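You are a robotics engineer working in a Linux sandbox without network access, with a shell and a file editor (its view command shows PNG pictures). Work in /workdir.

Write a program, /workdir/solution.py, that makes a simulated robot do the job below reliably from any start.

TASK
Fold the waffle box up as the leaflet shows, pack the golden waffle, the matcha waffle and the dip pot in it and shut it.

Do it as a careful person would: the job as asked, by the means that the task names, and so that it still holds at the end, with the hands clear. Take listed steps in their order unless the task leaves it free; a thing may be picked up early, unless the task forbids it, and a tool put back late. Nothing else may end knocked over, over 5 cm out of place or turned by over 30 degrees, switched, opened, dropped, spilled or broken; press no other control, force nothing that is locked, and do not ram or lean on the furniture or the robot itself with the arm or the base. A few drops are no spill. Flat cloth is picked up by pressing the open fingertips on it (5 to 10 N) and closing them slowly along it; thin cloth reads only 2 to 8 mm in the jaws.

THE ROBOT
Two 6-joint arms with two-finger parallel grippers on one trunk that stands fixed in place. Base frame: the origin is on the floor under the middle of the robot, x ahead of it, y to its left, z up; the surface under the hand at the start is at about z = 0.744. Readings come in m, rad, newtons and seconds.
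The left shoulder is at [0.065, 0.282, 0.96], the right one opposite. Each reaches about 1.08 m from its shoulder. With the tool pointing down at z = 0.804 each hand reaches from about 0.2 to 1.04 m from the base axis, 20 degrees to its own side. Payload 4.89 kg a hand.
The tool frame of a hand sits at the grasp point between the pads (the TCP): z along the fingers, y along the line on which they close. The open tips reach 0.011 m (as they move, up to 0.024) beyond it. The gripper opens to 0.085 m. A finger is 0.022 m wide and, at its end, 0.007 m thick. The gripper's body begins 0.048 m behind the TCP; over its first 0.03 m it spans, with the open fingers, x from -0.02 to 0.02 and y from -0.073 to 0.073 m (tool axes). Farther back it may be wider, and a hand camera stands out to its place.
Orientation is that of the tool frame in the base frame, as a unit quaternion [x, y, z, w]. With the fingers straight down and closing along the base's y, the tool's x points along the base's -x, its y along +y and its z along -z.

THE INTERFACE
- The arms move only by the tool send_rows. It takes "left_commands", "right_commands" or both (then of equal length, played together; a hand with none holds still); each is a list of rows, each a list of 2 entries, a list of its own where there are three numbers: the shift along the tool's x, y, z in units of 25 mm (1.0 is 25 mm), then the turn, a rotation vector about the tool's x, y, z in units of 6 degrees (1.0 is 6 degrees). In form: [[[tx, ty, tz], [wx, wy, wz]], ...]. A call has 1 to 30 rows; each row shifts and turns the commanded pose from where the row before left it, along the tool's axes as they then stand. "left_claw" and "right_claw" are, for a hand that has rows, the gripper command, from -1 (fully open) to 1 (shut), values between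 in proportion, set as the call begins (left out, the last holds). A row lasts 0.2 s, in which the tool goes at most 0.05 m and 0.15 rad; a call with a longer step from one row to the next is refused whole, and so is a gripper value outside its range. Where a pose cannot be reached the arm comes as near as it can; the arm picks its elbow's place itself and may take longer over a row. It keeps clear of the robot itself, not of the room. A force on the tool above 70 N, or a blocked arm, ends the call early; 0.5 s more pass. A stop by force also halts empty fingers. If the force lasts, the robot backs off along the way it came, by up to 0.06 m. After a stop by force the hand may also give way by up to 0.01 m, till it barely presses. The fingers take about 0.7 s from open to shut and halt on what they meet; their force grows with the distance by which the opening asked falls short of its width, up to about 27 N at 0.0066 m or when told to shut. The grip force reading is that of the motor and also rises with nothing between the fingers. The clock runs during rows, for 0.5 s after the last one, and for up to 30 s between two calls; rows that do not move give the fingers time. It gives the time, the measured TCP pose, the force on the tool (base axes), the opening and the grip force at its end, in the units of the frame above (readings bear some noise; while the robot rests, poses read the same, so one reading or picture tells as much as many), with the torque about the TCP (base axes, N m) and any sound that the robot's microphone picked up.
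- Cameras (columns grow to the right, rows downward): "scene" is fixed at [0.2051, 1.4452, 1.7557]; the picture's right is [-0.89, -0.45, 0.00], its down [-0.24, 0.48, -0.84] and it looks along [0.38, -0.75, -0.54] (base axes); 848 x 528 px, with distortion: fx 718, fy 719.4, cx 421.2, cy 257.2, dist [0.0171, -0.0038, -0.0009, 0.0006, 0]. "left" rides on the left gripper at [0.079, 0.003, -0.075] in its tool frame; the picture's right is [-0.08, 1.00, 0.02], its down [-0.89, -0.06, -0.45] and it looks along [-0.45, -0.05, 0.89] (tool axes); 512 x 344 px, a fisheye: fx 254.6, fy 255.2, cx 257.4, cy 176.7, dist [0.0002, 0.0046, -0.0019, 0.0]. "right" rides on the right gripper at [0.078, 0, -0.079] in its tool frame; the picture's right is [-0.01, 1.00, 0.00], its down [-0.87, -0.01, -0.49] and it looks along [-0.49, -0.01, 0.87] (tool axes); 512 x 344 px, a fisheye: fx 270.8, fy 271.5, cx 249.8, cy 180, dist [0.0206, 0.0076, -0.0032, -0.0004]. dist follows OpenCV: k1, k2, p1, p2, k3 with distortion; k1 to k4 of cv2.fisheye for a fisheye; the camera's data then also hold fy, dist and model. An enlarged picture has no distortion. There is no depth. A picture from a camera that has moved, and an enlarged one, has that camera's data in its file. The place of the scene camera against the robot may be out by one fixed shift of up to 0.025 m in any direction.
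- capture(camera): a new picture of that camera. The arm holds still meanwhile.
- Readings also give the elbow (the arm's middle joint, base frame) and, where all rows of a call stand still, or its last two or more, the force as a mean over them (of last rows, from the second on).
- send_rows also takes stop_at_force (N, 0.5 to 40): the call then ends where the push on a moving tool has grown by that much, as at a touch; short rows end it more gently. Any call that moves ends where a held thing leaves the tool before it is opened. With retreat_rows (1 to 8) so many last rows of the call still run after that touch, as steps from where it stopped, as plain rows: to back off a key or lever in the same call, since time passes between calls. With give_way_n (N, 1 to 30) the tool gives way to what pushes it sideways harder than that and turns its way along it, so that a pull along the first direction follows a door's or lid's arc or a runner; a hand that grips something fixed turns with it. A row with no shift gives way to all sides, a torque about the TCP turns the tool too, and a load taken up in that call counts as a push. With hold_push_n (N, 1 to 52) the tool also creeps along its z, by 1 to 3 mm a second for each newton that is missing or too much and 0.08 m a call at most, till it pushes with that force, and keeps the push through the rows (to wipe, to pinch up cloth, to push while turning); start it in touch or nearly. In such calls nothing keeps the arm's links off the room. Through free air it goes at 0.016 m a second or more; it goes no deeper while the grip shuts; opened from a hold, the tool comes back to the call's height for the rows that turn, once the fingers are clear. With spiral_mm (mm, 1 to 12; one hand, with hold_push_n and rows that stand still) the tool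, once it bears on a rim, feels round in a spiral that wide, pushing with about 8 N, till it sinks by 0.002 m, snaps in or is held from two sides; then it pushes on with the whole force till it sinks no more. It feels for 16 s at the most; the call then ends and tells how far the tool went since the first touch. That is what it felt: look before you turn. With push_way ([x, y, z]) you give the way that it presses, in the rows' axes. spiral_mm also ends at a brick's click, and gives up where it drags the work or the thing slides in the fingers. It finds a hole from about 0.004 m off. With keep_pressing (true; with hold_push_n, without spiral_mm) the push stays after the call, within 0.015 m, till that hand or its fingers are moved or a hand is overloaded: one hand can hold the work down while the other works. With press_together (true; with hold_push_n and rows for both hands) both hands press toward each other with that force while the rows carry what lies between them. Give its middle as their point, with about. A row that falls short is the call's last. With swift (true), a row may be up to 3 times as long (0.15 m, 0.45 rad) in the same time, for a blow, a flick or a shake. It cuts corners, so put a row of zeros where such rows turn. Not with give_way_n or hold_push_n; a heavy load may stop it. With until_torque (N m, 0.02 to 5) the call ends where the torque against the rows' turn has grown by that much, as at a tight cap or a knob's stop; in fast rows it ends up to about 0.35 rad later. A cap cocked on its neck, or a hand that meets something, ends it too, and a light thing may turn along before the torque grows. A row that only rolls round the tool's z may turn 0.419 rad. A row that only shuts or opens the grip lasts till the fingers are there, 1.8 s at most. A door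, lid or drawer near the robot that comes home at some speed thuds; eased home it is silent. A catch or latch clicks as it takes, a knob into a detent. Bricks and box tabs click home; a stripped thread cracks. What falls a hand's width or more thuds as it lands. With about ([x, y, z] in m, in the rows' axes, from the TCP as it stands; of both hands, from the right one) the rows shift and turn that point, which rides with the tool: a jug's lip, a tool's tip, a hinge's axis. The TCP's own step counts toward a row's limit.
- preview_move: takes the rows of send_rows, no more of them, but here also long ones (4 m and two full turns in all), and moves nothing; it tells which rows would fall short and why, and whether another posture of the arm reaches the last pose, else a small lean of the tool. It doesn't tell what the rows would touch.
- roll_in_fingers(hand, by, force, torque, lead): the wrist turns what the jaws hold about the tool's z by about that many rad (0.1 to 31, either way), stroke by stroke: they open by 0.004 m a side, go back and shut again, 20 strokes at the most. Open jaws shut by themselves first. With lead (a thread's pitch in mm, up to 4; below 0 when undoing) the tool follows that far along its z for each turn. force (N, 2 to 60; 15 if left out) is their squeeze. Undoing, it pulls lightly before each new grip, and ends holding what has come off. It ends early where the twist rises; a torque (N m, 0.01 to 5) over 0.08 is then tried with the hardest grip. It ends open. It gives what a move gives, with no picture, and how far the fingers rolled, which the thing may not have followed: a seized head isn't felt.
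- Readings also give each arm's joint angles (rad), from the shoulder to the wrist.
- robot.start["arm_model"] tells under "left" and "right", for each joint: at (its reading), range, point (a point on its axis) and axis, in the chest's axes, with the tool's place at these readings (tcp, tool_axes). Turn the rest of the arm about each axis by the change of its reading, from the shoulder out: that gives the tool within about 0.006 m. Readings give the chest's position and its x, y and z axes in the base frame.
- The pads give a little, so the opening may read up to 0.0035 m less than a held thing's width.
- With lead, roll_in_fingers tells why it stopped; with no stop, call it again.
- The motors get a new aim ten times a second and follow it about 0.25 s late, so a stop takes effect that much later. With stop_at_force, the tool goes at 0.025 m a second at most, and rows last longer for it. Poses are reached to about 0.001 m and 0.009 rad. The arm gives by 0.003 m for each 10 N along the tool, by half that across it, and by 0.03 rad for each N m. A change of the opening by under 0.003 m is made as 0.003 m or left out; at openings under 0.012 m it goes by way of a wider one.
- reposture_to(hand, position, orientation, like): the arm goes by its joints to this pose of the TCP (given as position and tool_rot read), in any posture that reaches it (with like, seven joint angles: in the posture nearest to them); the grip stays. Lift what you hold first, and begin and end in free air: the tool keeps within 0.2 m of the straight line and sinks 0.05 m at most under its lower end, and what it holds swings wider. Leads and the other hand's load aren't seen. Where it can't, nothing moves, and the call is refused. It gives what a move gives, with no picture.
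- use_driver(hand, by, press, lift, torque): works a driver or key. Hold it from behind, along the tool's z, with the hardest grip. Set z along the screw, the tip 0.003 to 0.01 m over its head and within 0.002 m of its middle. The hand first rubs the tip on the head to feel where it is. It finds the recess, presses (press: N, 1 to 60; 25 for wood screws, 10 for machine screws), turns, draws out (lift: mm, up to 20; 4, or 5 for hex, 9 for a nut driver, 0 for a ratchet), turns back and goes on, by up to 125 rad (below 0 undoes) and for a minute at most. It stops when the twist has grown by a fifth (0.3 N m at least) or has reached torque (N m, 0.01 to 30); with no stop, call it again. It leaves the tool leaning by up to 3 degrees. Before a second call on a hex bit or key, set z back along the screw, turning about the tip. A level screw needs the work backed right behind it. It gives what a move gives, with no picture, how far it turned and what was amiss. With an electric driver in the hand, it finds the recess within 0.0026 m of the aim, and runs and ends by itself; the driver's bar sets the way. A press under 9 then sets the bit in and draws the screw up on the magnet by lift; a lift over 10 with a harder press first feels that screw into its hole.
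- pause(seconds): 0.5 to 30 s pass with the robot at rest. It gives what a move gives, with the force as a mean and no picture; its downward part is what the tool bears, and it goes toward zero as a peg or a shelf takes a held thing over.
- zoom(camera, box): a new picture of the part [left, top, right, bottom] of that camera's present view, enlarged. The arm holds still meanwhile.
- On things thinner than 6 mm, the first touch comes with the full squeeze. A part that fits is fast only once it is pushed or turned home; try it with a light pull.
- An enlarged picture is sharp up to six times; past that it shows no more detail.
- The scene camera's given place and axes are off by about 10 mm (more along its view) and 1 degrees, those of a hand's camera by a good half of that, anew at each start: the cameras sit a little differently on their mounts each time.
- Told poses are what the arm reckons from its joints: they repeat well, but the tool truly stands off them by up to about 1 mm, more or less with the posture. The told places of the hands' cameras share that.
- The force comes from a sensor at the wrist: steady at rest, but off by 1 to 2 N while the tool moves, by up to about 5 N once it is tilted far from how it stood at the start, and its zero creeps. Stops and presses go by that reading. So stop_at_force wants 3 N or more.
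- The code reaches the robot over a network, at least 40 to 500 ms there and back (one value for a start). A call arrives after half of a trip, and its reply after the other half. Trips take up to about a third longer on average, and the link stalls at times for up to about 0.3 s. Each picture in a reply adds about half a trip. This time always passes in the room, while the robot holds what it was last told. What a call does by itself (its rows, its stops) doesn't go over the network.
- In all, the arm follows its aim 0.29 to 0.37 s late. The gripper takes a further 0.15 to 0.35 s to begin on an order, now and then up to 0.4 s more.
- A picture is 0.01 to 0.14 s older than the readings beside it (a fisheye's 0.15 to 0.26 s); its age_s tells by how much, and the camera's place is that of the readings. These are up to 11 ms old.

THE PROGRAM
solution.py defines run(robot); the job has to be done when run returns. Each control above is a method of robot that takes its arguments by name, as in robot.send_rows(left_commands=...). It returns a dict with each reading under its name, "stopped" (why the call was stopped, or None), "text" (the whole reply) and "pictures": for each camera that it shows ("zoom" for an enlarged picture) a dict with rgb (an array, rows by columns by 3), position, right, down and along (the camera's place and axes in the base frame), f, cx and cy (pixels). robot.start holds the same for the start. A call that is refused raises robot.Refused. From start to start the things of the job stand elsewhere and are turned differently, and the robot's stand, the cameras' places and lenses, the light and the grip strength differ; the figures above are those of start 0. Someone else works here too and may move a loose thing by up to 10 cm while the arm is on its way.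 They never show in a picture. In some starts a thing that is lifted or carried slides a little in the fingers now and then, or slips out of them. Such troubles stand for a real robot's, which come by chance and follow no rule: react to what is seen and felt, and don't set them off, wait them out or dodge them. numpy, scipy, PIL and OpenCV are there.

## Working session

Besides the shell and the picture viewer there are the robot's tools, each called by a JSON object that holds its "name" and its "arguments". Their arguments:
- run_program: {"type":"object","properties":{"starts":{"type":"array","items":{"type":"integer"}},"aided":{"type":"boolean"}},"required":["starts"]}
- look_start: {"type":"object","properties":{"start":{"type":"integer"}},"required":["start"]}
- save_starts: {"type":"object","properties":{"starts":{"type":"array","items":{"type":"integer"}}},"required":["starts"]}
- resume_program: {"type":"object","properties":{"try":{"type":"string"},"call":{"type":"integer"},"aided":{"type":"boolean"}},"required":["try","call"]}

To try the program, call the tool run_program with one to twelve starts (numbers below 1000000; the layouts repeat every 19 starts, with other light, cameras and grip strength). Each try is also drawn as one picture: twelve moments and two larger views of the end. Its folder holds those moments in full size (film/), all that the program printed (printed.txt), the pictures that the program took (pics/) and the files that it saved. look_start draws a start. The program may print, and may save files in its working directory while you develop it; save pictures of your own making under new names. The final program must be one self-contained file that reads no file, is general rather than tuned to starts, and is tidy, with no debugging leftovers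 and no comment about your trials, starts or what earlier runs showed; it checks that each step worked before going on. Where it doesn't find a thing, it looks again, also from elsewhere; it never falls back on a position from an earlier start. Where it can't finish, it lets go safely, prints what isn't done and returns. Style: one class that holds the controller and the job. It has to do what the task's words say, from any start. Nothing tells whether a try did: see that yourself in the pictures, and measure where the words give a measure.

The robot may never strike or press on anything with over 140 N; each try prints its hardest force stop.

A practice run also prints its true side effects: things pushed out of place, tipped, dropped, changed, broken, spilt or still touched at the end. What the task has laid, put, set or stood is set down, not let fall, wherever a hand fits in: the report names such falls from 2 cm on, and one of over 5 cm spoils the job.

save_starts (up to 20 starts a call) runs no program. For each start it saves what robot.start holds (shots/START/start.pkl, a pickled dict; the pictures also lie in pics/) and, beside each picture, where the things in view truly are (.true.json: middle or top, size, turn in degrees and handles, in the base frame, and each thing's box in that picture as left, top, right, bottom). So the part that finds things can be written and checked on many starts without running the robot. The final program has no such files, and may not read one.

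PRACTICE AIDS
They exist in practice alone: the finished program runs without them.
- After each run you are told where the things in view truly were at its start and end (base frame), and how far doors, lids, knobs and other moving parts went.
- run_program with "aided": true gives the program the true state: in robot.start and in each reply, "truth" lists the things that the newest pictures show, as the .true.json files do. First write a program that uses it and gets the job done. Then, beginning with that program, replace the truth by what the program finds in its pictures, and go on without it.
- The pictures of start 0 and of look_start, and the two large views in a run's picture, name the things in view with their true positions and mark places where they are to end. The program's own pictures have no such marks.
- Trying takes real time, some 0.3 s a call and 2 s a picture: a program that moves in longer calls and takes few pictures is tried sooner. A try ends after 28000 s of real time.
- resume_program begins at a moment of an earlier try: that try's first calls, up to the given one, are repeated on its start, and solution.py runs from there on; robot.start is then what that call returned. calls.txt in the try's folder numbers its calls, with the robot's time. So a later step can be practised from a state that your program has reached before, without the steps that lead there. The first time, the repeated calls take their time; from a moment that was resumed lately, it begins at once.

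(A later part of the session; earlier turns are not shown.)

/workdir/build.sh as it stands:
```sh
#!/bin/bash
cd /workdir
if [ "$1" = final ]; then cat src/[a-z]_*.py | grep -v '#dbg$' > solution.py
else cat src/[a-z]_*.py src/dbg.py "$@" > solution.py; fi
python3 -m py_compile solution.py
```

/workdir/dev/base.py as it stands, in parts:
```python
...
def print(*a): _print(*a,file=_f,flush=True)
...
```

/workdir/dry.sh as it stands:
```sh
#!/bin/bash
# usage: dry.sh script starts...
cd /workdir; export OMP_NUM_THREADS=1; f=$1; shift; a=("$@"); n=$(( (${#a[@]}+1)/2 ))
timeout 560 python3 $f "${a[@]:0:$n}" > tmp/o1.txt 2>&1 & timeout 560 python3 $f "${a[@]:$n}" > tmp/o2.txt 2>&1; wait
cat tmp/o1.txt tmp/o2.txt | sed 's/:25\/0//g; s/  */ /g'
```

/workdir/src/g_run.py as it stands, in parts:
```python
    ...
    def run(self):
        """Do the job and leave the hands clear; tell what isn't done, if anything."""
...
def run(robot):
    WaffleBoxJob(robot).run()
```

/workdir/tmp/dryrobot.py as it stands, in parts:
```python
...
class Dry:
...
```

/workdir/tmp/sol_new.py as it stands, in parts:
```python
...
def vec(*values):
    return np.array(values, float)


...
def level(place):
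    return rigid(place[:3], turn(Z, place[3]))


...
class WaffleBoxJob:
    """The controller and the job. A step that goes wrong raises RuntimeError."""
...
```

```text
truly, at the start (base frame, m): waffle box middle [0.702, 0.353, 0.734], turned 53.0 degrees; golden waffle middle [0.917, 0.234, 0.742], turned 174.0 degrees; waffle box inside top [0.7, 0.354, 0.736], turned 53.0 degrees; matcha waffle middle [0.884, 0.067, 0.742], turned 32.0 degrees; dip pot middle [0.964, 0.033, 0.744], turned -9.0 degrees; waffle box lid middle [0.542, 0.475, 0.734], turned to 0.0 degrees (shut 90.0, open 0.0); waffle box back wall middle [0.62, 0.416, 0.734], turned to -0.0 degrees (shut 90.0, open 0.0); waffle box right lid wing middle [0.604, 0.562, 0.734], turned to 0.0 degrees (shut 90.0, open 0.0); waffle box lid flap middle [0.468, 0.532, 0.734], turned to 0.0 degrees (shut 90.0, open 0.0); waffle box right back ear middle [0.692, 0.509, 0.734], turned to 0.0 degrees (shut 90.0, open 0.0); waffle box left lid wing middle [0.474, 0.392, 0.734], turned to 0.0 degrees (shut 90.0, open 0.0); waffle box left back ear middle [0.549, 0.321, 0.734], turned to 0.0 degrees (shut 90.0, open 0.0); waffle box right side middle [0.773, 0.447, 0.734], turned to -0.0 degrees (shut 90.0, open 0.0); waffle box left side middle [0.63, 0.259, 0.734], turned to 0.0 degrees (shut 90.0, open 0.0); waffle box front wall middle [0.784, 0.29, 0.734], turned to -0.0 degrees (shut 90.0, open 0.0); waffle box right front ear middle [0.855, 0.384, 0.734], turned to -0.0 degrees (shut 90.0, open 0.0)
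truly, at the end (base frame, m): waffle box middle [0.702, 0.353, 0.734], turned 53.0 degrees; golden waffle middle [0.917, 0.234, 0.742], turned 174.0 degrees; waffle box inside top [0.7, 0.354, 0.736], turned 53.0 degrees; matcha waffle middle [0.884, 0.067, 0.742], turned 32.0 degrees; dip pot middle [0.964, 0.033, 0.744], turned -9.0 degrees; waffle box lid middle [0.542, 0.475, 0.734], turned to 0.0 degrees (shut 90.0, open 0.0); waffle box back wall middle [0.62, 0.416, 0.734], turned to -0.0 degrees (shut 90.0, open 0.0); waffle box right lid wing middle [0.604, 0.562, 0.734], turned to 0.0 degrees (shut 90.0, open 0.0); waffle box lid flap middle [0.468, 0.532, 0.734], turned to 0.0 degrees (shut 90.0, open 0.0); waffle box right back ear middle [0.692, 0.509, 0.734], turned to 0.0 degrees (shut 90.0, open 0.0); waffle box left lid wing middle [0.474, 0.392, 0.734], turned to 0.0 degrees (shut 90.0, open 0.0); waffle box left back ear middle [0.549, 0.321, 0.734], turned to 0.0 degrees (shut 90.0, open 0.0); waffle box right side middle [0.773, 0.447, 0.734], turned to -0.0 degrees (shut 90.0, open 0.0); waffle box left side middle [0.63, 0.259, 0.734], turned to 0.0 degrees (shut 90.0, open 0.0); waffle box front wall middle [0.784, 0.29, 0.734], turned to -0.0 degrees (shut 90.0, open 0.0); waffle box right front ear middle [0.855, 0.384, 0.734], turned to -0.0 degrees (shut 90.0, open 0.0)
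truly, parts that move: waffle box lid turns from 90 (shut) to 0 (open) degrees: 0 at the start, 0 to 0 on the way, 0 at the end; waffle box back wall turns from 90 (shut) to 0 (open) degrees: -0 at the start, -0 to -0 on the way, -0 at the end; waffle box right lid wing turns from 90 (shut) to 0 (open) degrees: 0 at the start, 0 to 0 on the way, 0 at the end; waffle box lid flap turns from 90 (shut) to 0 (open) degrees: 0 at the start, 0 to 0 on the way, 0 at the end; waffle box right back ear turns from 90 (shut) to 0 (open) degrees: 0 at the start, 0 to 0 on the way, 0 at the end; waffle box left lid wing turns from 90 (shut) to 0 (open) degrees: 0 at the start, 0 to 0 on the way, 0 at the end; waffle box left back ear turns from 90 (shut) to 0 (open) degrees: 0 at the start, 0 to 0 on the way, 0 at the end; waffle box right side turns from 90 (shut) to 0 (open) degrees: -0 at the start, -0 to -0 on the way, -0 at the end

start 143: the program ran to its end; ended at 0 s after 1 calls; force stops 0; side effects: none; picture: runs/069_start143/film.png
truly, at the start (base frame, m): waffle box middle [0.805, 0.022, 0.734], turned 149.0 degrees; golden waffle middle [0.667, -0.356, 0.742], turned 168.0 degrees; waffle box inside top [0.804, 0.02, 0.735], turned 149.0 degrees; matcha waffle middle [0.801, -0.366, 0.742], turned 64.0 degrees; dip pot middle [0.874, -0.457, 0.743], turned -38.0 degrees; waffle box right back ear middle [0.651, -0.005, 0.734], turned to 0.0 degrees (shut 90.0, open 0.0); waffle box right lid wing middle [0.608, -0.098, 0.734], turned to 0.0 degrees (shut 90.0, open 0.0); waffle box right side middle [0.704, 0.083, 0.734], turned to 0.0 degrees (shut 90.0, open 0.0); waffle box lid flap middle [0.653, -0.23, 0.734], turned to 0.0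 degrees (shut 90.0, open 0.0); waffle box back wall middle [0.752, -0.066, 0.734], turned to -0.0 degrees (shut 90.0, open 0.0); waffle box lid middle [0.701, -0.15, 0.734], turned to -0.0 degrees (shut 90.0, open 0.0); waffle box right front ear middle [0.757, 0.171, 0.734], turned to -0.0 degrees (shut 90.0, open 0.0); waffle box left lid wing middle [0.791, -0.209, 0.734], turned to 0.0 degrees (shut 90.0, open 0.0); waffle box front wall middle [0.859, 0.11, 0.734], turned to -0.0 degrees (shut 90.0, open 0.0)
truly, at the end (base frame, m): waffle box middle [0.805, 0.022, 0.734], turned 149.0 degrees; golden waffle middle [0.667, -0.356, 0.742], turned 168.0 degrees; waffle box inside top [0.804, 0.02, 0.735], turned 149.0 degrees; matcha waffle middle [0.801, -0.366, 0.742], turned 64.0 degrees; dip pot middle [0.874, -0.457, 0.743], turned -38.0 degrees; waffle box right back ear middle [0.651, -0.005, 0.734], turned to 0.0 degrees (shut 90.0, open 0.0); waffle box right lid wing middle [0.608, -0.098, 0.734], turned to 0.0 degrees (shut 90.0, open 0.0); waffle box right side middle [0.704, 0.083, 0.734], turned to 0.0 degrees (shut 90.0, open 0.0); waffle box lid flap middle [0.653, -0.23, 0.734], turned to 0.0 degrees (shut 90.0, open 0.0); waffle box back wall middle [0.752, -0.066, 0.734], turned to -0.0 degrees (shut 90.0, open 0.0); waffle box lid middle [0.701, -0.15, 0.734], turned to -0.0 degrees (shut 90.0, open 0.0); waffle box right front ear middle [0.757, 0.171, 0.734], turned to -0.0 degrees (shut 90.0, open 0.0); waffle box left lid wing middle [0.791, -0.209, 0.734], turned to 0.0 degrees (shut 90.0, open 0.0); waffle box front wall middle [0.859, 0.11, 0.734], turned to -0.0 degrees (shut 90.0, open 0.0)
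truly, parts that move: waffle box right back ear turns from 90 (shut) to 0 (open) degrees: 0 at the start, 0 to 0 on the way, 0 at the end; waffle box right lid wing turns from 90 (shut) to 0 (open) degrees: 0 at the start, 0 to 0 on the way, 0 at the end; waffle box right side turns from 90 (shut) to 0 (open) degrees: 0 at the start, 0 to 0 on the way, 0 at the end; waffle box lid flap turns from 90 (shut) to 0 (open) degrees: 0 at the start, 0 to 0 on the way, 0 at the end; waffle box back wall turns from 90 (shut) to 0 (open) degrees: -0 at the start, -0 to -0 on the way, -0 at the end; waffle box lid turns from 90 (shut) to 0 (open) degrees: -0 at the start, -0 to -0 on the way, -0 at the end; waffle box right front ear turns from 90 (shut) to 0 (open) degrees: -0 at the start, -0 to -0 on the way, -0 at the end; waffle box left lid wing turns from 90 (shut) to 0 (open) degrees: 0 at the start, 0 to 0 on the way, 0 at the end

start 145: the program ran to its end; ended at 0 s after 1 calls; force stops 0; side effects: none; picture: runs/069_start145/film.png
truly, at the start (base frame, m): waffle box middle [0.779, -0.097, 0.739], turned 157.0 degrees; golden waffle middle [0.637, -0.455, 0.748], turned -98.0 degrees; waffle box inside top [0.779, -0.099, 0.741], turned 157.0 degrees; matcha waffle middle [0.781, -0.493, 0.748], turned 70.0 degrees; dip pot middle [0.88, -0.58, 0.749], turned -125.0 degrees; waffle box right side middle [0.671, -0.051, 0.739], turned to 0.0 degrees (shut 90.0, open 0.0); waffle box lid flap middle [0.664, -0.368, 0.739], turned to 0.0 degrees (shut 90.0, open 0.0); waffle box right back ear middle [0.63, -0.145, 0.739], turned to 0.0 degrees (shut 90.0, open 0.0); waffle box right front ear middle [0.711, 0.043, 0.739], turned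 to -0.0 degrees (shut 90.0, open 0.0); waffle box right lid wing middle [0.6, -0.243, 0.739], turned to 0.0 degrees (shut 90.0, open 0.0); waffle box lid middle [0.7, -0.282, 0.739], turned to 0.0 degrees (shut 90.0, open 0.0); waffle box back wall middle [0.739, -0.192, 0.739], turned to -0.0 degrees (shut 90.0, open 0.0); waffle box front wall middle [0.82, -0.002, 0.739], turned to -0.0 degrees (shut 90.0, open 0.0); waffle box wall top middle [0.831, 0.025, 0.739], turned to -0.0 degrees (shut 90.0, open 0.0); waffle box left lid wing middle [0.798, -0.328, 0.739], turned to 0.0 degrees (shut 90.0, open 0.0); waffle box inner wall middle [0.843, 0.052, 0.739], turned to -0.0 degrees (shut 90.0, open 0.0)
truly, at the end (base frame, m): waffle box middle [0.779, -0.097, 0.739], turned 157.0 degrees; golden waffle middle [0.637, -0.455, 0.748], turned -98.0 degrees; waffle box inside top [0.779, -0.099, 0.741], turned 157.0 degrees; matcha waffle middle [0.781, -0.493, 0.748], turned 70.0 degrees; dip pot middle [0.88, -0.58, 0.749], turned -125.0 degrees; waffle box right side middle [0.671, -0.051, 0.739], turned to 0.0 degrees (shut 90.0, open 0.0); waffle box lid flap middle [0.664, -0.368, 0.739], turned to 0.0 degrees (shut 90.0, open 0.0); waffle box right back ear middle [0.63, -0.145, 0.739], turned to 0.0 degrees (shut 90.0, open 0.0); waffle box right front ear middle [0.711, 0.043, 0.739], turned to -0.0 degrees (shut 90.0, open 0.0); waffle box right lid wing middle [0.6, -0.243, 0.739], turned to 0.0 degrees (shut 90.0, open 0.0); waffle box lid middle [0.7, -0.282, 0.739], turned to 0.0 degrees (shut 90.0, open 0.0); waffle box back wall middle [0.739, -0.192, 0.739], turned to -0.0 degrees (shut 90.0, open 0.0); waffle box front wall middle [0.82, -0.002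, 0.739], turned to -0.0 degrees (shut 90.0, open 0.0); waffle box wall top middle [0.831, 0.025, 0.739], turned to -0.0 degrees (shut 90.0, open 0.0); waffle box left lid wing middle [0.798, -0.328, 0.739], turned to 0.0 degrees (shut 90.0, open 0.0); waffle box inner wall middle [0.843, 0.052, 0.739], turned to -0.0 degrees (shut 90.0, open 0.0)
truly, parts that move: waffle box right side turns from 90 (shut) to 0 (open) degrees: 0 at the start, 0 to 0 on the way, 0 at the end; waffle box lid flap turns from 90 (shut) to 0 (open) degrees: 0 at the start, 0 to 0 on the way, 0 at the end; waffle box right back ear turns from 90 (shut) to 0 (open) degrees: 0 at the start, 0 to 0 on the way, 0 at the end; waffle box right front ear turns from 90 (shut) to 0 (open) degrees: -0 at the start, -0 to -0 on the way, -0 at the end; waffle box right lid wing turns from 90 (shut) to 0 (open) degrees: 0 at the start, 0 to 0 on the way, 0 at the end; waffle box lid turns from 90 (shut) to 0 (open) degrees: 0 at the start, 0 to 0 on the way, 0 at the end; waffle box back wall turns from 90 (shut) to 0 (open) degrees: -0 at the start, -0 to -0 on the way, -0 at the end; waffle box front wall turns from 90 (shut) to 0 (open) degrees: -0 at the start, -0 to -0 on the way, -0 at the end

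start 148: the program ran to its end; ended at 0 s after 1 calls; force stops 0; side effects: none; picture: runs/069_start148/film.png
truly, at the start (base frame, m): waffle box middle [0.809, 0.232, 0.736], turned 155.0 degrees; golden waffle middle [0.966, -0.262, 0.746], turned 3.0 degrees; waffle box inside top [0.808, 0.231, 0.738], turned 155.0 degrees; matcha waffle middle [0.824, -0.238, 0.746], turned 96.0 degrees; dip pot middle [0.939, -0.057, 0.746], turned -75.0 degrees; waffle box right front ear middle [0.744, 0.375, 0.736], turned to -0.0 degrees (shut 90.0, open 0.0); waffle box right side middle [0.701, 0.281, 0.736], turned to 0.0 degrees (shut 90.0, open 0.0); waffle box front wall middle [0.852, 0.326, 0.736], turned to -0.0 degrees (shut 90.0, open 0.0); waffle box wall top middle [0.864, 0.353, 0.736], turned to -0.0 degrees (shut 90.0, open 0.0); waffle box inner wall middle [0.876, 0.38, 0.736], turned to -0.0 degrees (shut 90.0, open 0.0); waffle box right back ear middle [0.659, 0.188, 0.736], turned to 0.0 degrees (shut 90.0, open 0.0); waffle box lid flap middle [0.686, -0.036, 0.736], turned to 0.0 degrees (shut 90.0, open 0.0); waffle box back wall middle [0.766, 0.138, 0.736], turned to -0.0 degrees (shut 90.0, open 0.0); waffle box left front ear middle [0.959, 0.276, 0.736], turned to -0.0 degrees (shut 90.0, open 0.0); waffle box left side middle [0.916, 0.183, 0.736], turned to -0.0 degrees (shut 90.0, open 0.0); waffle box left lid wing middle [0.821, 0.002, 0.736], turned to 0.0 degrees (shut 90.0, open 0.0)
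truly, at the end (base frame, m): waffle box middle [0.809, 0.232, 0.736], turned 155.0 degrees; golden waffle middle [0.966, -0.262, 0.746], turned 3.0 degrees; waffle box inside top [0.808, 0.231, 0.738], turned 155.0 degrees; matcha waffle middle [0.824, -0.238, 0.746], turned 96.0 degrees; dip pot middle [0.939, -0.057, 0.746], turned -75.0 degrees; waffle box right front ear middle [0.744, 0.375, 0.736], turned to -0.0 degrees (shut 90.0, open 0.0); waffle box right side middle [0.701, 0.281, 0.736], turned to 0.0 degrees (shut 90.0, open 0.0); waffle box front wall middle [0.852, 0.326, 0.736], turned to -0.0 degrees (shut 90.0, open 0.0); waffle box wall top middle [0.864, 0.353, 0.736], turned to -0.0 degrees (shut 90.0, open 0.0); waffle box inner wall middle [0.876, 0.38, 0.736], turned to -0.0 degrees (shut 90.0, open 0.0); waffle box right back ear middle [0.659, 0.188, 0.736], turned to 0.0 degrees (shut 90.0, open 0.0); waffle box lid flap middle [0.686, -0.036, 0.736], turned to 0.0 degrees (shut 90.0, open 0.0); waffle box back wall middle [0.766, 0.138, 0.736], turned to -0.0 degrees (shut 90.0, open 0.0); waffle box left front ear middle [0.959, 0.276, 0.736], turned to -0.0 degrees (shut 90.0, open 0.0); waffle box left side middle [0.916, 0.183, 0.736], turned to -0.0 degrees (shut 90.0, open 0.0); waffle box left lid wing middle [0.821, 0.002, 0.736], turned to 0.0 degrees (shut 90.0, open 0.0)
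truly, parts that move: waffle box right front ear turns from 90 (shut) to 0 (open) degrees: -0 at the start, -0 to -0 on the way, -0 at the end; waffle box right side turns from 90 (shut) to 0 (open) degrees: 0 at the start, 0 to 0 on the way, 0 at the end; waffle box front wall turns from 90 (shut) to 0 (open) degrees: -0 at the start, -0 to -0 on the way, -0 at the end; waffle box wall top turns from 90 (shut) to 0 (open) degrees: -0 at the start, -0 to -0 on the way, -0 at the end; waffle box inner wall turns from 90 (shut) to 0 (open) degrees: -0 at the start, -0 to -0 on the way, -0 at the end; waffle box right back ear turns from 90 (shut) to 0 (open) degrees: 0 at the start, 0 to 0 on the way, 0 at the end; waffle box lid flap turns from 90 (shut) to 0 (open) degrees: 0 at the start, 0 to 0 on the way, 0 at the end; waffle box back wall turns from 90 (shut) to 0 (open) degrees: -0 at the start, -0 to -0 on the way, -0 at the end

start 150: the program ran to its end; ended at 0 s after 1 calls; force stops 0; side effects: none; picture: runs/069_start150/film.png
truly, at the start (base frame, m): waffle box middle [0.827, 0.318, 0.74], turned 36.0 degrees; golden waffle middle [0.791, -0.139, 0.749], turned -7.0 degrees; waffle box inside top [0.826, 0.32, 0.742], turned 36.0 degrees; matcha waffle middle [1.053, -0.097, 0.749], turned 169.0 degrees; dip pot middle [0.762, 0.021, 0.75], turned 114.0 degrees; waffle box lid middle [0.71, 0.482, 0.74], turned to 0.0 degrees (shut 90.0, open 0.0); waffle box left lid wing middle [0.621, 0.423, 0.74], turned to 0.0 degrees (shut 90.0, open 0.0); waffle box back wall middle [0.767, 0.402, 0.74], turned to -0.0 degrees (shut 90.0, open 0.0); waffle box left back ear middle [0.672, 0.333, 0.74], turned to 0.0 degrees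 (shut 90.0, open 0.0); waffle box lid flap middle [0.656, 0.558, 0.74], turned to 0.0 degrees (shut 90.0, open 0.0); waffle box right lid wing middle [0.796, 0.547, 0.74], turned to 0.0 degrees (shut 90.0, open 0.0); waffle box left side middle [0.731, 0.25, 0.74], turned to -0.0 degrees (shut 90.0, open 0.0); waffle box right back ear middle [0.864, 0.47, 0.74], turned to 0.0 degrees (shut 90.0, open 0.0); waffle box right side middle [0.924, 0.387, 0.74], turned to -0.0 degrees (shut 90.0, open 0.0); waffle box front wall middle [0.887, 0.234, 0.74], turned to -0.0 degrees (shut 90.0, open 0.0); waffle box left front ear middle [0.791, 0.166, 0.74], turned to -0.0 degrees (shut 90.0, open 0.0)
truly, at the end (base frame, m): waffle box middle [0.827, 0.318, 0.74], turned 36.0 degrees; golden waffle middle [0.791, -0.139, 0.749], turned -7.0 degrees; waffle box inside top [0.826, 0.32, 0.742], turned 36.0 degrees; matcha waffle middle [1.053, -0.097, 0.749], turned 169.0 degrees; dip pot middle [0.762, 0.021, 0.75], turned 114.0 degrees; waffle box lid middle [0.71, 0.482, 0.74], turned to 0.0 degrees (shut 90.0, open 0.0); waffle box left lid wing middle [0.621, 0.423, 0.74], turned to 0.0 degrees (shut 90.0, open 0.0); waffle box back wall middle [0.767, 0.402, 0.74], turned to -0.0 degrees (shut 90.0, open 0.0); waffle box left back ear middle [0.672, 0.333, 0.74], turned to 0.0 degrees (shut 90.0, open 0.0); waffle box lid flap middle [0.656, 0.558, 0.74], turned to 0.0 degrees (shut 90.0, open 0.0); waffle box right lid wing middle [0.796, 0.547, 0.74], turned to 0.0 degrees (shut 90.0, open 0.0); waffle box left side middle [0.731, 0.25, 0.74], turned to -0.0 degrees (shut 90.0, open 0.0); waffle box right back ear middle [0.864, 0.47, 0.74], turned to 0.0 degrees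 (shut 90.0, open 0.0); waffle box right side middle [0.924, 0.387, 0.74], turned to -0.0 degrees (shut 90.0, open 0.0); waffle box front wall middle [0.887, 0.234, 0.74], turned to -0.0 degrees (shut 90.0, open 0.0); waffle box left front ear middle [0.791, 0.166, 0.74], turned to -0.0 degrees (shut 90.0, open 0.0)
truly, parts that move: waffle box lid turns from 90 (shut) to 0 (open) degrees: 0 at the start, 0 to 0 on the way, 0 at the end; waffle box left lid wing turns from 90 (shut) to 0 (open) degrees: 0 at the start, 0 to 0 on the way, 0 at the end; waffle box back wall turns from 90 (shut) to 0 (open) degrees: -0 at the start, -0 to -0 on the way, -0 at the end; waffle box left back ear turns from 90 (shut) to 0 (open) degrees: 0 at the start, 0 to 0 on the way, 0 at the end; waffle box lid flap turns from 90 (shut) to 0 (open) degrees: 0 at the start, 0 to 0 on the way, 0 at the end; waffle box right lid wing turns from 90 (shut) to 0 (open) degrees: 0 at the start, 0 to 0 on the way, 0 at the end; waffle box left side turns from 90 (shut) to 0 (open) degrees: -0 at the start, -0 to -0 on the way, -0 at the end; waffle box right back ear turns from 90 (shut) to 0 (open) degrees: 0 at the start, 0 to 0 on the way, 0 at the end

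start 151: the program ran to its end; ended at 1 s after 1 calls; force stops 0; side effects: none; picture: runs/069_start151/film.png
truly, at the start (base frame, m): waffle box middle [0.754, 0.427, 0.743], turned 77.0 degrees; golden waffle middle [0.831, 0.11, 0.751], turned -168.0 degrees; waffle box inside top [0.752, 0.427, 0.745], turned 77.0 degrees; matcha waffle middle [1.087, 0.278, 0.751], turned 82.0 degrees; dip pot middle [0.724, 0.192, 0.753], turned 62.0 degrees; waffle box lid flap middle [0.466, 0.492, 0.743], turned to 0.0 degrees (shut 90.0, open 0.0); waffle box lid middle [0.557, 0.471, 0.743], turned to 0.0 degrees (shut 90.0, open 0.0); waffle box left lid wing middle [0.53, 0.368, 0.743], turned to 0.0 degrees (shut 90.0, open 0.0); waffle box right lid wing middle [0.578, 0.577, 0.743], turned to 0.0 degrees (shut 90.0, open 0.0); waffle box back wall middle [0.653, 0.45, 0.743], turned to -0.0 degrees (shut 90.0, open 0.0); waffle box left back ear middle [0.628, 0.335, 0.743], turned to 0.0 degrees (shut 90.0, open 0.0); waffle box right back ear middle [0.68, 0.565, 0.743], turned to 0.0 degrees (shut 90.0, open 0.0); waffle box left side middle [0.728, 0.312, 0.743], turned to -0.0 degrees (shut 90.0, open 0.0); waffle box right side middle [0.78, 0.542, 0.743], turned to -0.0 degrees (shut 90.0, open 0.0)
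truly, at the end (base frame, m): waffle box middle [0.754, 0.427, 0.743], turned 77.0 degrees; golden waffle middle [0.831, 0.11, 0.751], turned -168.0 degrees; waffle box inside top [0.752, 0.427, 0.745], turned 77.0 degrees; matcha waffle middle [1.087, 0.278, 0.751], turned 82.0 degrees; dip pot middle [0.724, 0.192, 0.753], turned 62.0 degrees; waffle box lid flap middle [0.466, 0.492, 0.743], turned to 0.0 degrees (shut 90.0, open 0.0); waffle box lid middle [0.557, 0.471, 0.743], turned to 0.0 degrees (shut 90.0, open 0.0); waffle box left lid wing middle [0.53, 0.368, 0.743], turned to 0.0 degrees (shut 90.0, open 0.0); waffle box right lid wing middle [0.578, 0.577, 0.743], turned to 0.0 degrees (shut 90.0, open 0.0); waffle box back wall middle [0.653, 0.45, 0.743], turned to -0.0 degrees (shut 90.0, open 0.0); waffle box left back ear middle [0.628, 0.335, 0.743], turned to 0.0 degrees (shut 90.0, open 0.0); waffle box right back ear middle [0.68, 0.565, 0.743], turned to 0.0 degrees (shut 90.0, open 0.0); waffle box left side middle [0.728, 0.312, 0.743], turned to -0.0 degrees (shut 90.0, open 0.0); waffle box right side middle [0.78, 0.542, 0.743], turned to -0.0 degrees (shut 90.0, open 0.0)
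truly, parts that move: waffle box lid flap turns from 90 (shut) to 0 (open) degrees: 0 at the start, 0 to 0 on the way, 0 at the end; waffle box lid turns from 90 (shut) to 0 (open) degrees: 0 at the start, 0 to 0 on the way, 0 at the end; waffle box left lid wing turns from 90 (shut) to 0 (open) degrees: 0 at the start, 0 to 0 on the way, 0 at the end; waffle box right lid wing turns from 90 (shut) to 0 (open) degrees: 0 at the start, 0 to 0 on the way, 0 at the end; waffle box back wall turns from 90 (shut) to 0 (open) degrees: -0 at the start, -0 to -0 on the way, -0 at the end; waffle box left back ear turns from 90 (shut) to 0 (open) degrees: 0 at the start, 0 to 0 on the way, 0 at the end; waffle box right back ear turns from 90 (shut) to 0 (open) degrees: 0 at the start, 0 to 0 on the way, 0 at the end; waffle box left side turns from 90 (shut) to 0 (open) degrees: -0 at the start, -0 to -0 on the way, -0 at the end
```

```bash
cd /workdir && cat runs/069_start134/log.txt runs/069_start134/printed.txt | head; cat runs/069_start134/calls.txt | head -3
```

```text
0 EXC AttributeError("Can't get local object 'trial.<locals>.bad'") [('run', 1842), ('survey', 985), ('view', 539), ('_keep', 1880)]
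1 0.2 s capture
```

```bash
cd /workdir && cat > dev/x11.py <<'EOF'
_slot = WaffleBoxJob.slot
def _bad(s, food):
    if food.name == 'dip pot' and food.size[1] < 46.5:
        s.note('FORCED pot at wall')
        return s.box @ level(vec(s.far * (food.size[1] / 2 - 86.5), 2, 3, 90))
    return _slot(s, food)
WaffleBoxJob.slot = _bad
def trial(s):
    s.run()
EOF
./build.sh dev/x11.py; cat > tmp/smoke.py <<'EOF'
exec(open('/workdir/tmp/dryrobot.py').read())
class Stop(BaseException): pass
class D(Dry):
    def send_rows(s,**k):
        if s.calls>4: raise Stop
        return Dry.send_rows(s,**k)
try: run(D(0)); print('ENDED EARLY')
except Stop: print('smoke ok')
os.system('rm -f view0*.pkl')
EOF
python3 tmp/smoke.py; cat tmp/t8.py
```

```text
smoke ok
# dry test of packing + closing from tmp/folded<i>.pkl
exec(open('/workdir/tmp/dryrobot.py').read())
import re
J=WaffleBoxJob
J.force=lambda s,h: 20*Z
J.fit_box=J.match_box=lambda s,*a,**k: 1
J.find_box=lambda s,*a: (1,0)
J.check=lambda s,h,n,*a: s.inspect(h)
J.trace=J.log=lambda *a:0
J.load=lambda s,w: vec(0,0)
J.grip_force=lambda s,h,c=4:3
J.food_shift=lambda *a:np.zeros(3)
def spot(s,view,name,lift=0):
    f=s.real[name]
    if name in s.packed: f=s.packed[name]; return SimpleNamespace(name=name,size=f.size,place=np.r_[apply(s.box,f.place[:3]),f.place[3]+s.place[3]])
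    if s.in_sight(view,f.place[None,:3])[0]: return SimpleNamespace(name=name,size=f.size,place=f.place)
J.spot_food=spot
ca=J.carry
def carry(s,f,a,b):
    out.append('lean%.0f'%np.degrees(np.arccos(-a.pose[2,2])))
    ca(s,f,a,b); s.real[f.name]=SimpleNamespace(size=f.size,place=np.r_[b.frame[:3,3],heading(b.frame[:,0])])
J.carry=carry
ro=J.route
def route(s,*a):
    r=ro(s,*a)
    if s.carried: out.append('h%.0f'%(r[0][:,2,3].max()-s.place[2])+' OFF'*int(apply(inv(level(s.corner)),r[0][:,:3,3])[:,0].min()<20))
    return r
J.route=route
tw=J.turn_waffle
def turn_waffle(s,f):
    tw(s,f); F=s.turned; s.real[f.name]=SimpleNamespace(size=f.size,place=np.r_[F[:3,3],heading(F[:,0])]); out.append('by%.0f'%wrap(heading(F[:,0])-f.place[3]))
J.turn_waffle=turn_waffle
for i in map(int,sys.argv[1:]):
    s=job(i); out=[]; t0=time.time(); s.real=dict(s.foods)
    st,r=pickle.load(open('folded%d.pkl'%i,'rb')); s.__dict__.update(st); s.robot.r=r; s.holder=None; t1=r['time_s']
    s.note=lambda *a: a[0].startswith(('pressed','found','packed','  at','touch')) or out.append(' '.join(map(str,a)))
    for f,*a in s.steps()[12:]:
        out.append('|'+f.__name__[:4])
        s.subject=a[0]
        try: f(*a)
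        except (RuntimeError,KeyError,ValueError) as e: out.append('FAIL '+str(e)); s.carried=None
    txt=' '.join(out).replace('team ','').replace(' room ',':').replace(' cost ','/').replace('left','L').replace('right','R').replace(' hold 0','').replace('direct ','').replace(' pick ',',').replace(' put ',',').replace(' 45,45,45 lean0','')
    print(i,'%.0fs sim %.0f'%(time.time()-t0,s.reply['time_s']-t1),re.sub(r' hold \d+','*',txt),flush=True)
```

```bash
cd /workdir && ./dry.sh tmp/t8.py 0 1 7 10 13 17 | cut -c1-420
```

```text
0 11s sim 547 |pack R 39,43,45 lean10 h120 |push |pack R 16,18,36 lean11 h120 |push |pack FORCED pot at wall R h120 |draw FAIL the dip pot is in the way of the lid |rais L* |shut L*
1 12s sim 550 |pack R 19,41,45 lean20 h180 |push |pack R 28,43,32 lean11 h250 |push |pack FORCED pot at wall R 21,41,45 lean20 h253 |draw FAIL the dip pot is in the way of the lid |rais R:25/8* |shut R*
7 13s sim 519 |pack L 44,45,45 lean0 h120 |push |pack L 22,43,27 lean0 h120 |push |pack FORCED pot at wall L 25,39,45 lean30 h120 |draw FAIL the dip pot is in the way of the lid |rais move by [-145.1 139.6 0. -24. ] from 12 slide L:25/4 L* |shut L*
10 8s sim 500 |pack R 43,45,45 lean0 h180 |push |pack R 35,45,37 lean4 h180 |push |pack R 37,43,45 lean20 h180 |draw |rais R* |shut R*
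13 13s sim 592 |pack R 10,39,45 stage R 22 lean30 h62 R h279 |push |pack R 22,45,24 lean4 h250 |push |pack FORCED pot at wall R 22,41,45 lean20 h253 |draw FAIL the dip pot is in the way of the lid |rais R* |shut R*
17 17s sim 622 |pack L 36,43,45 lean10 h120 |push |pack R -49,16,32 stage R 10 lean50 h62 L 25,43,31 lean0 h120 |push |pack FORCED pot at wall R h120 |draw FAIL the dip pot is in the way of the lid |rais L* |shut move by [-22.4 -6. 0. -24. ] from -12 slide L:21/4 L*
```

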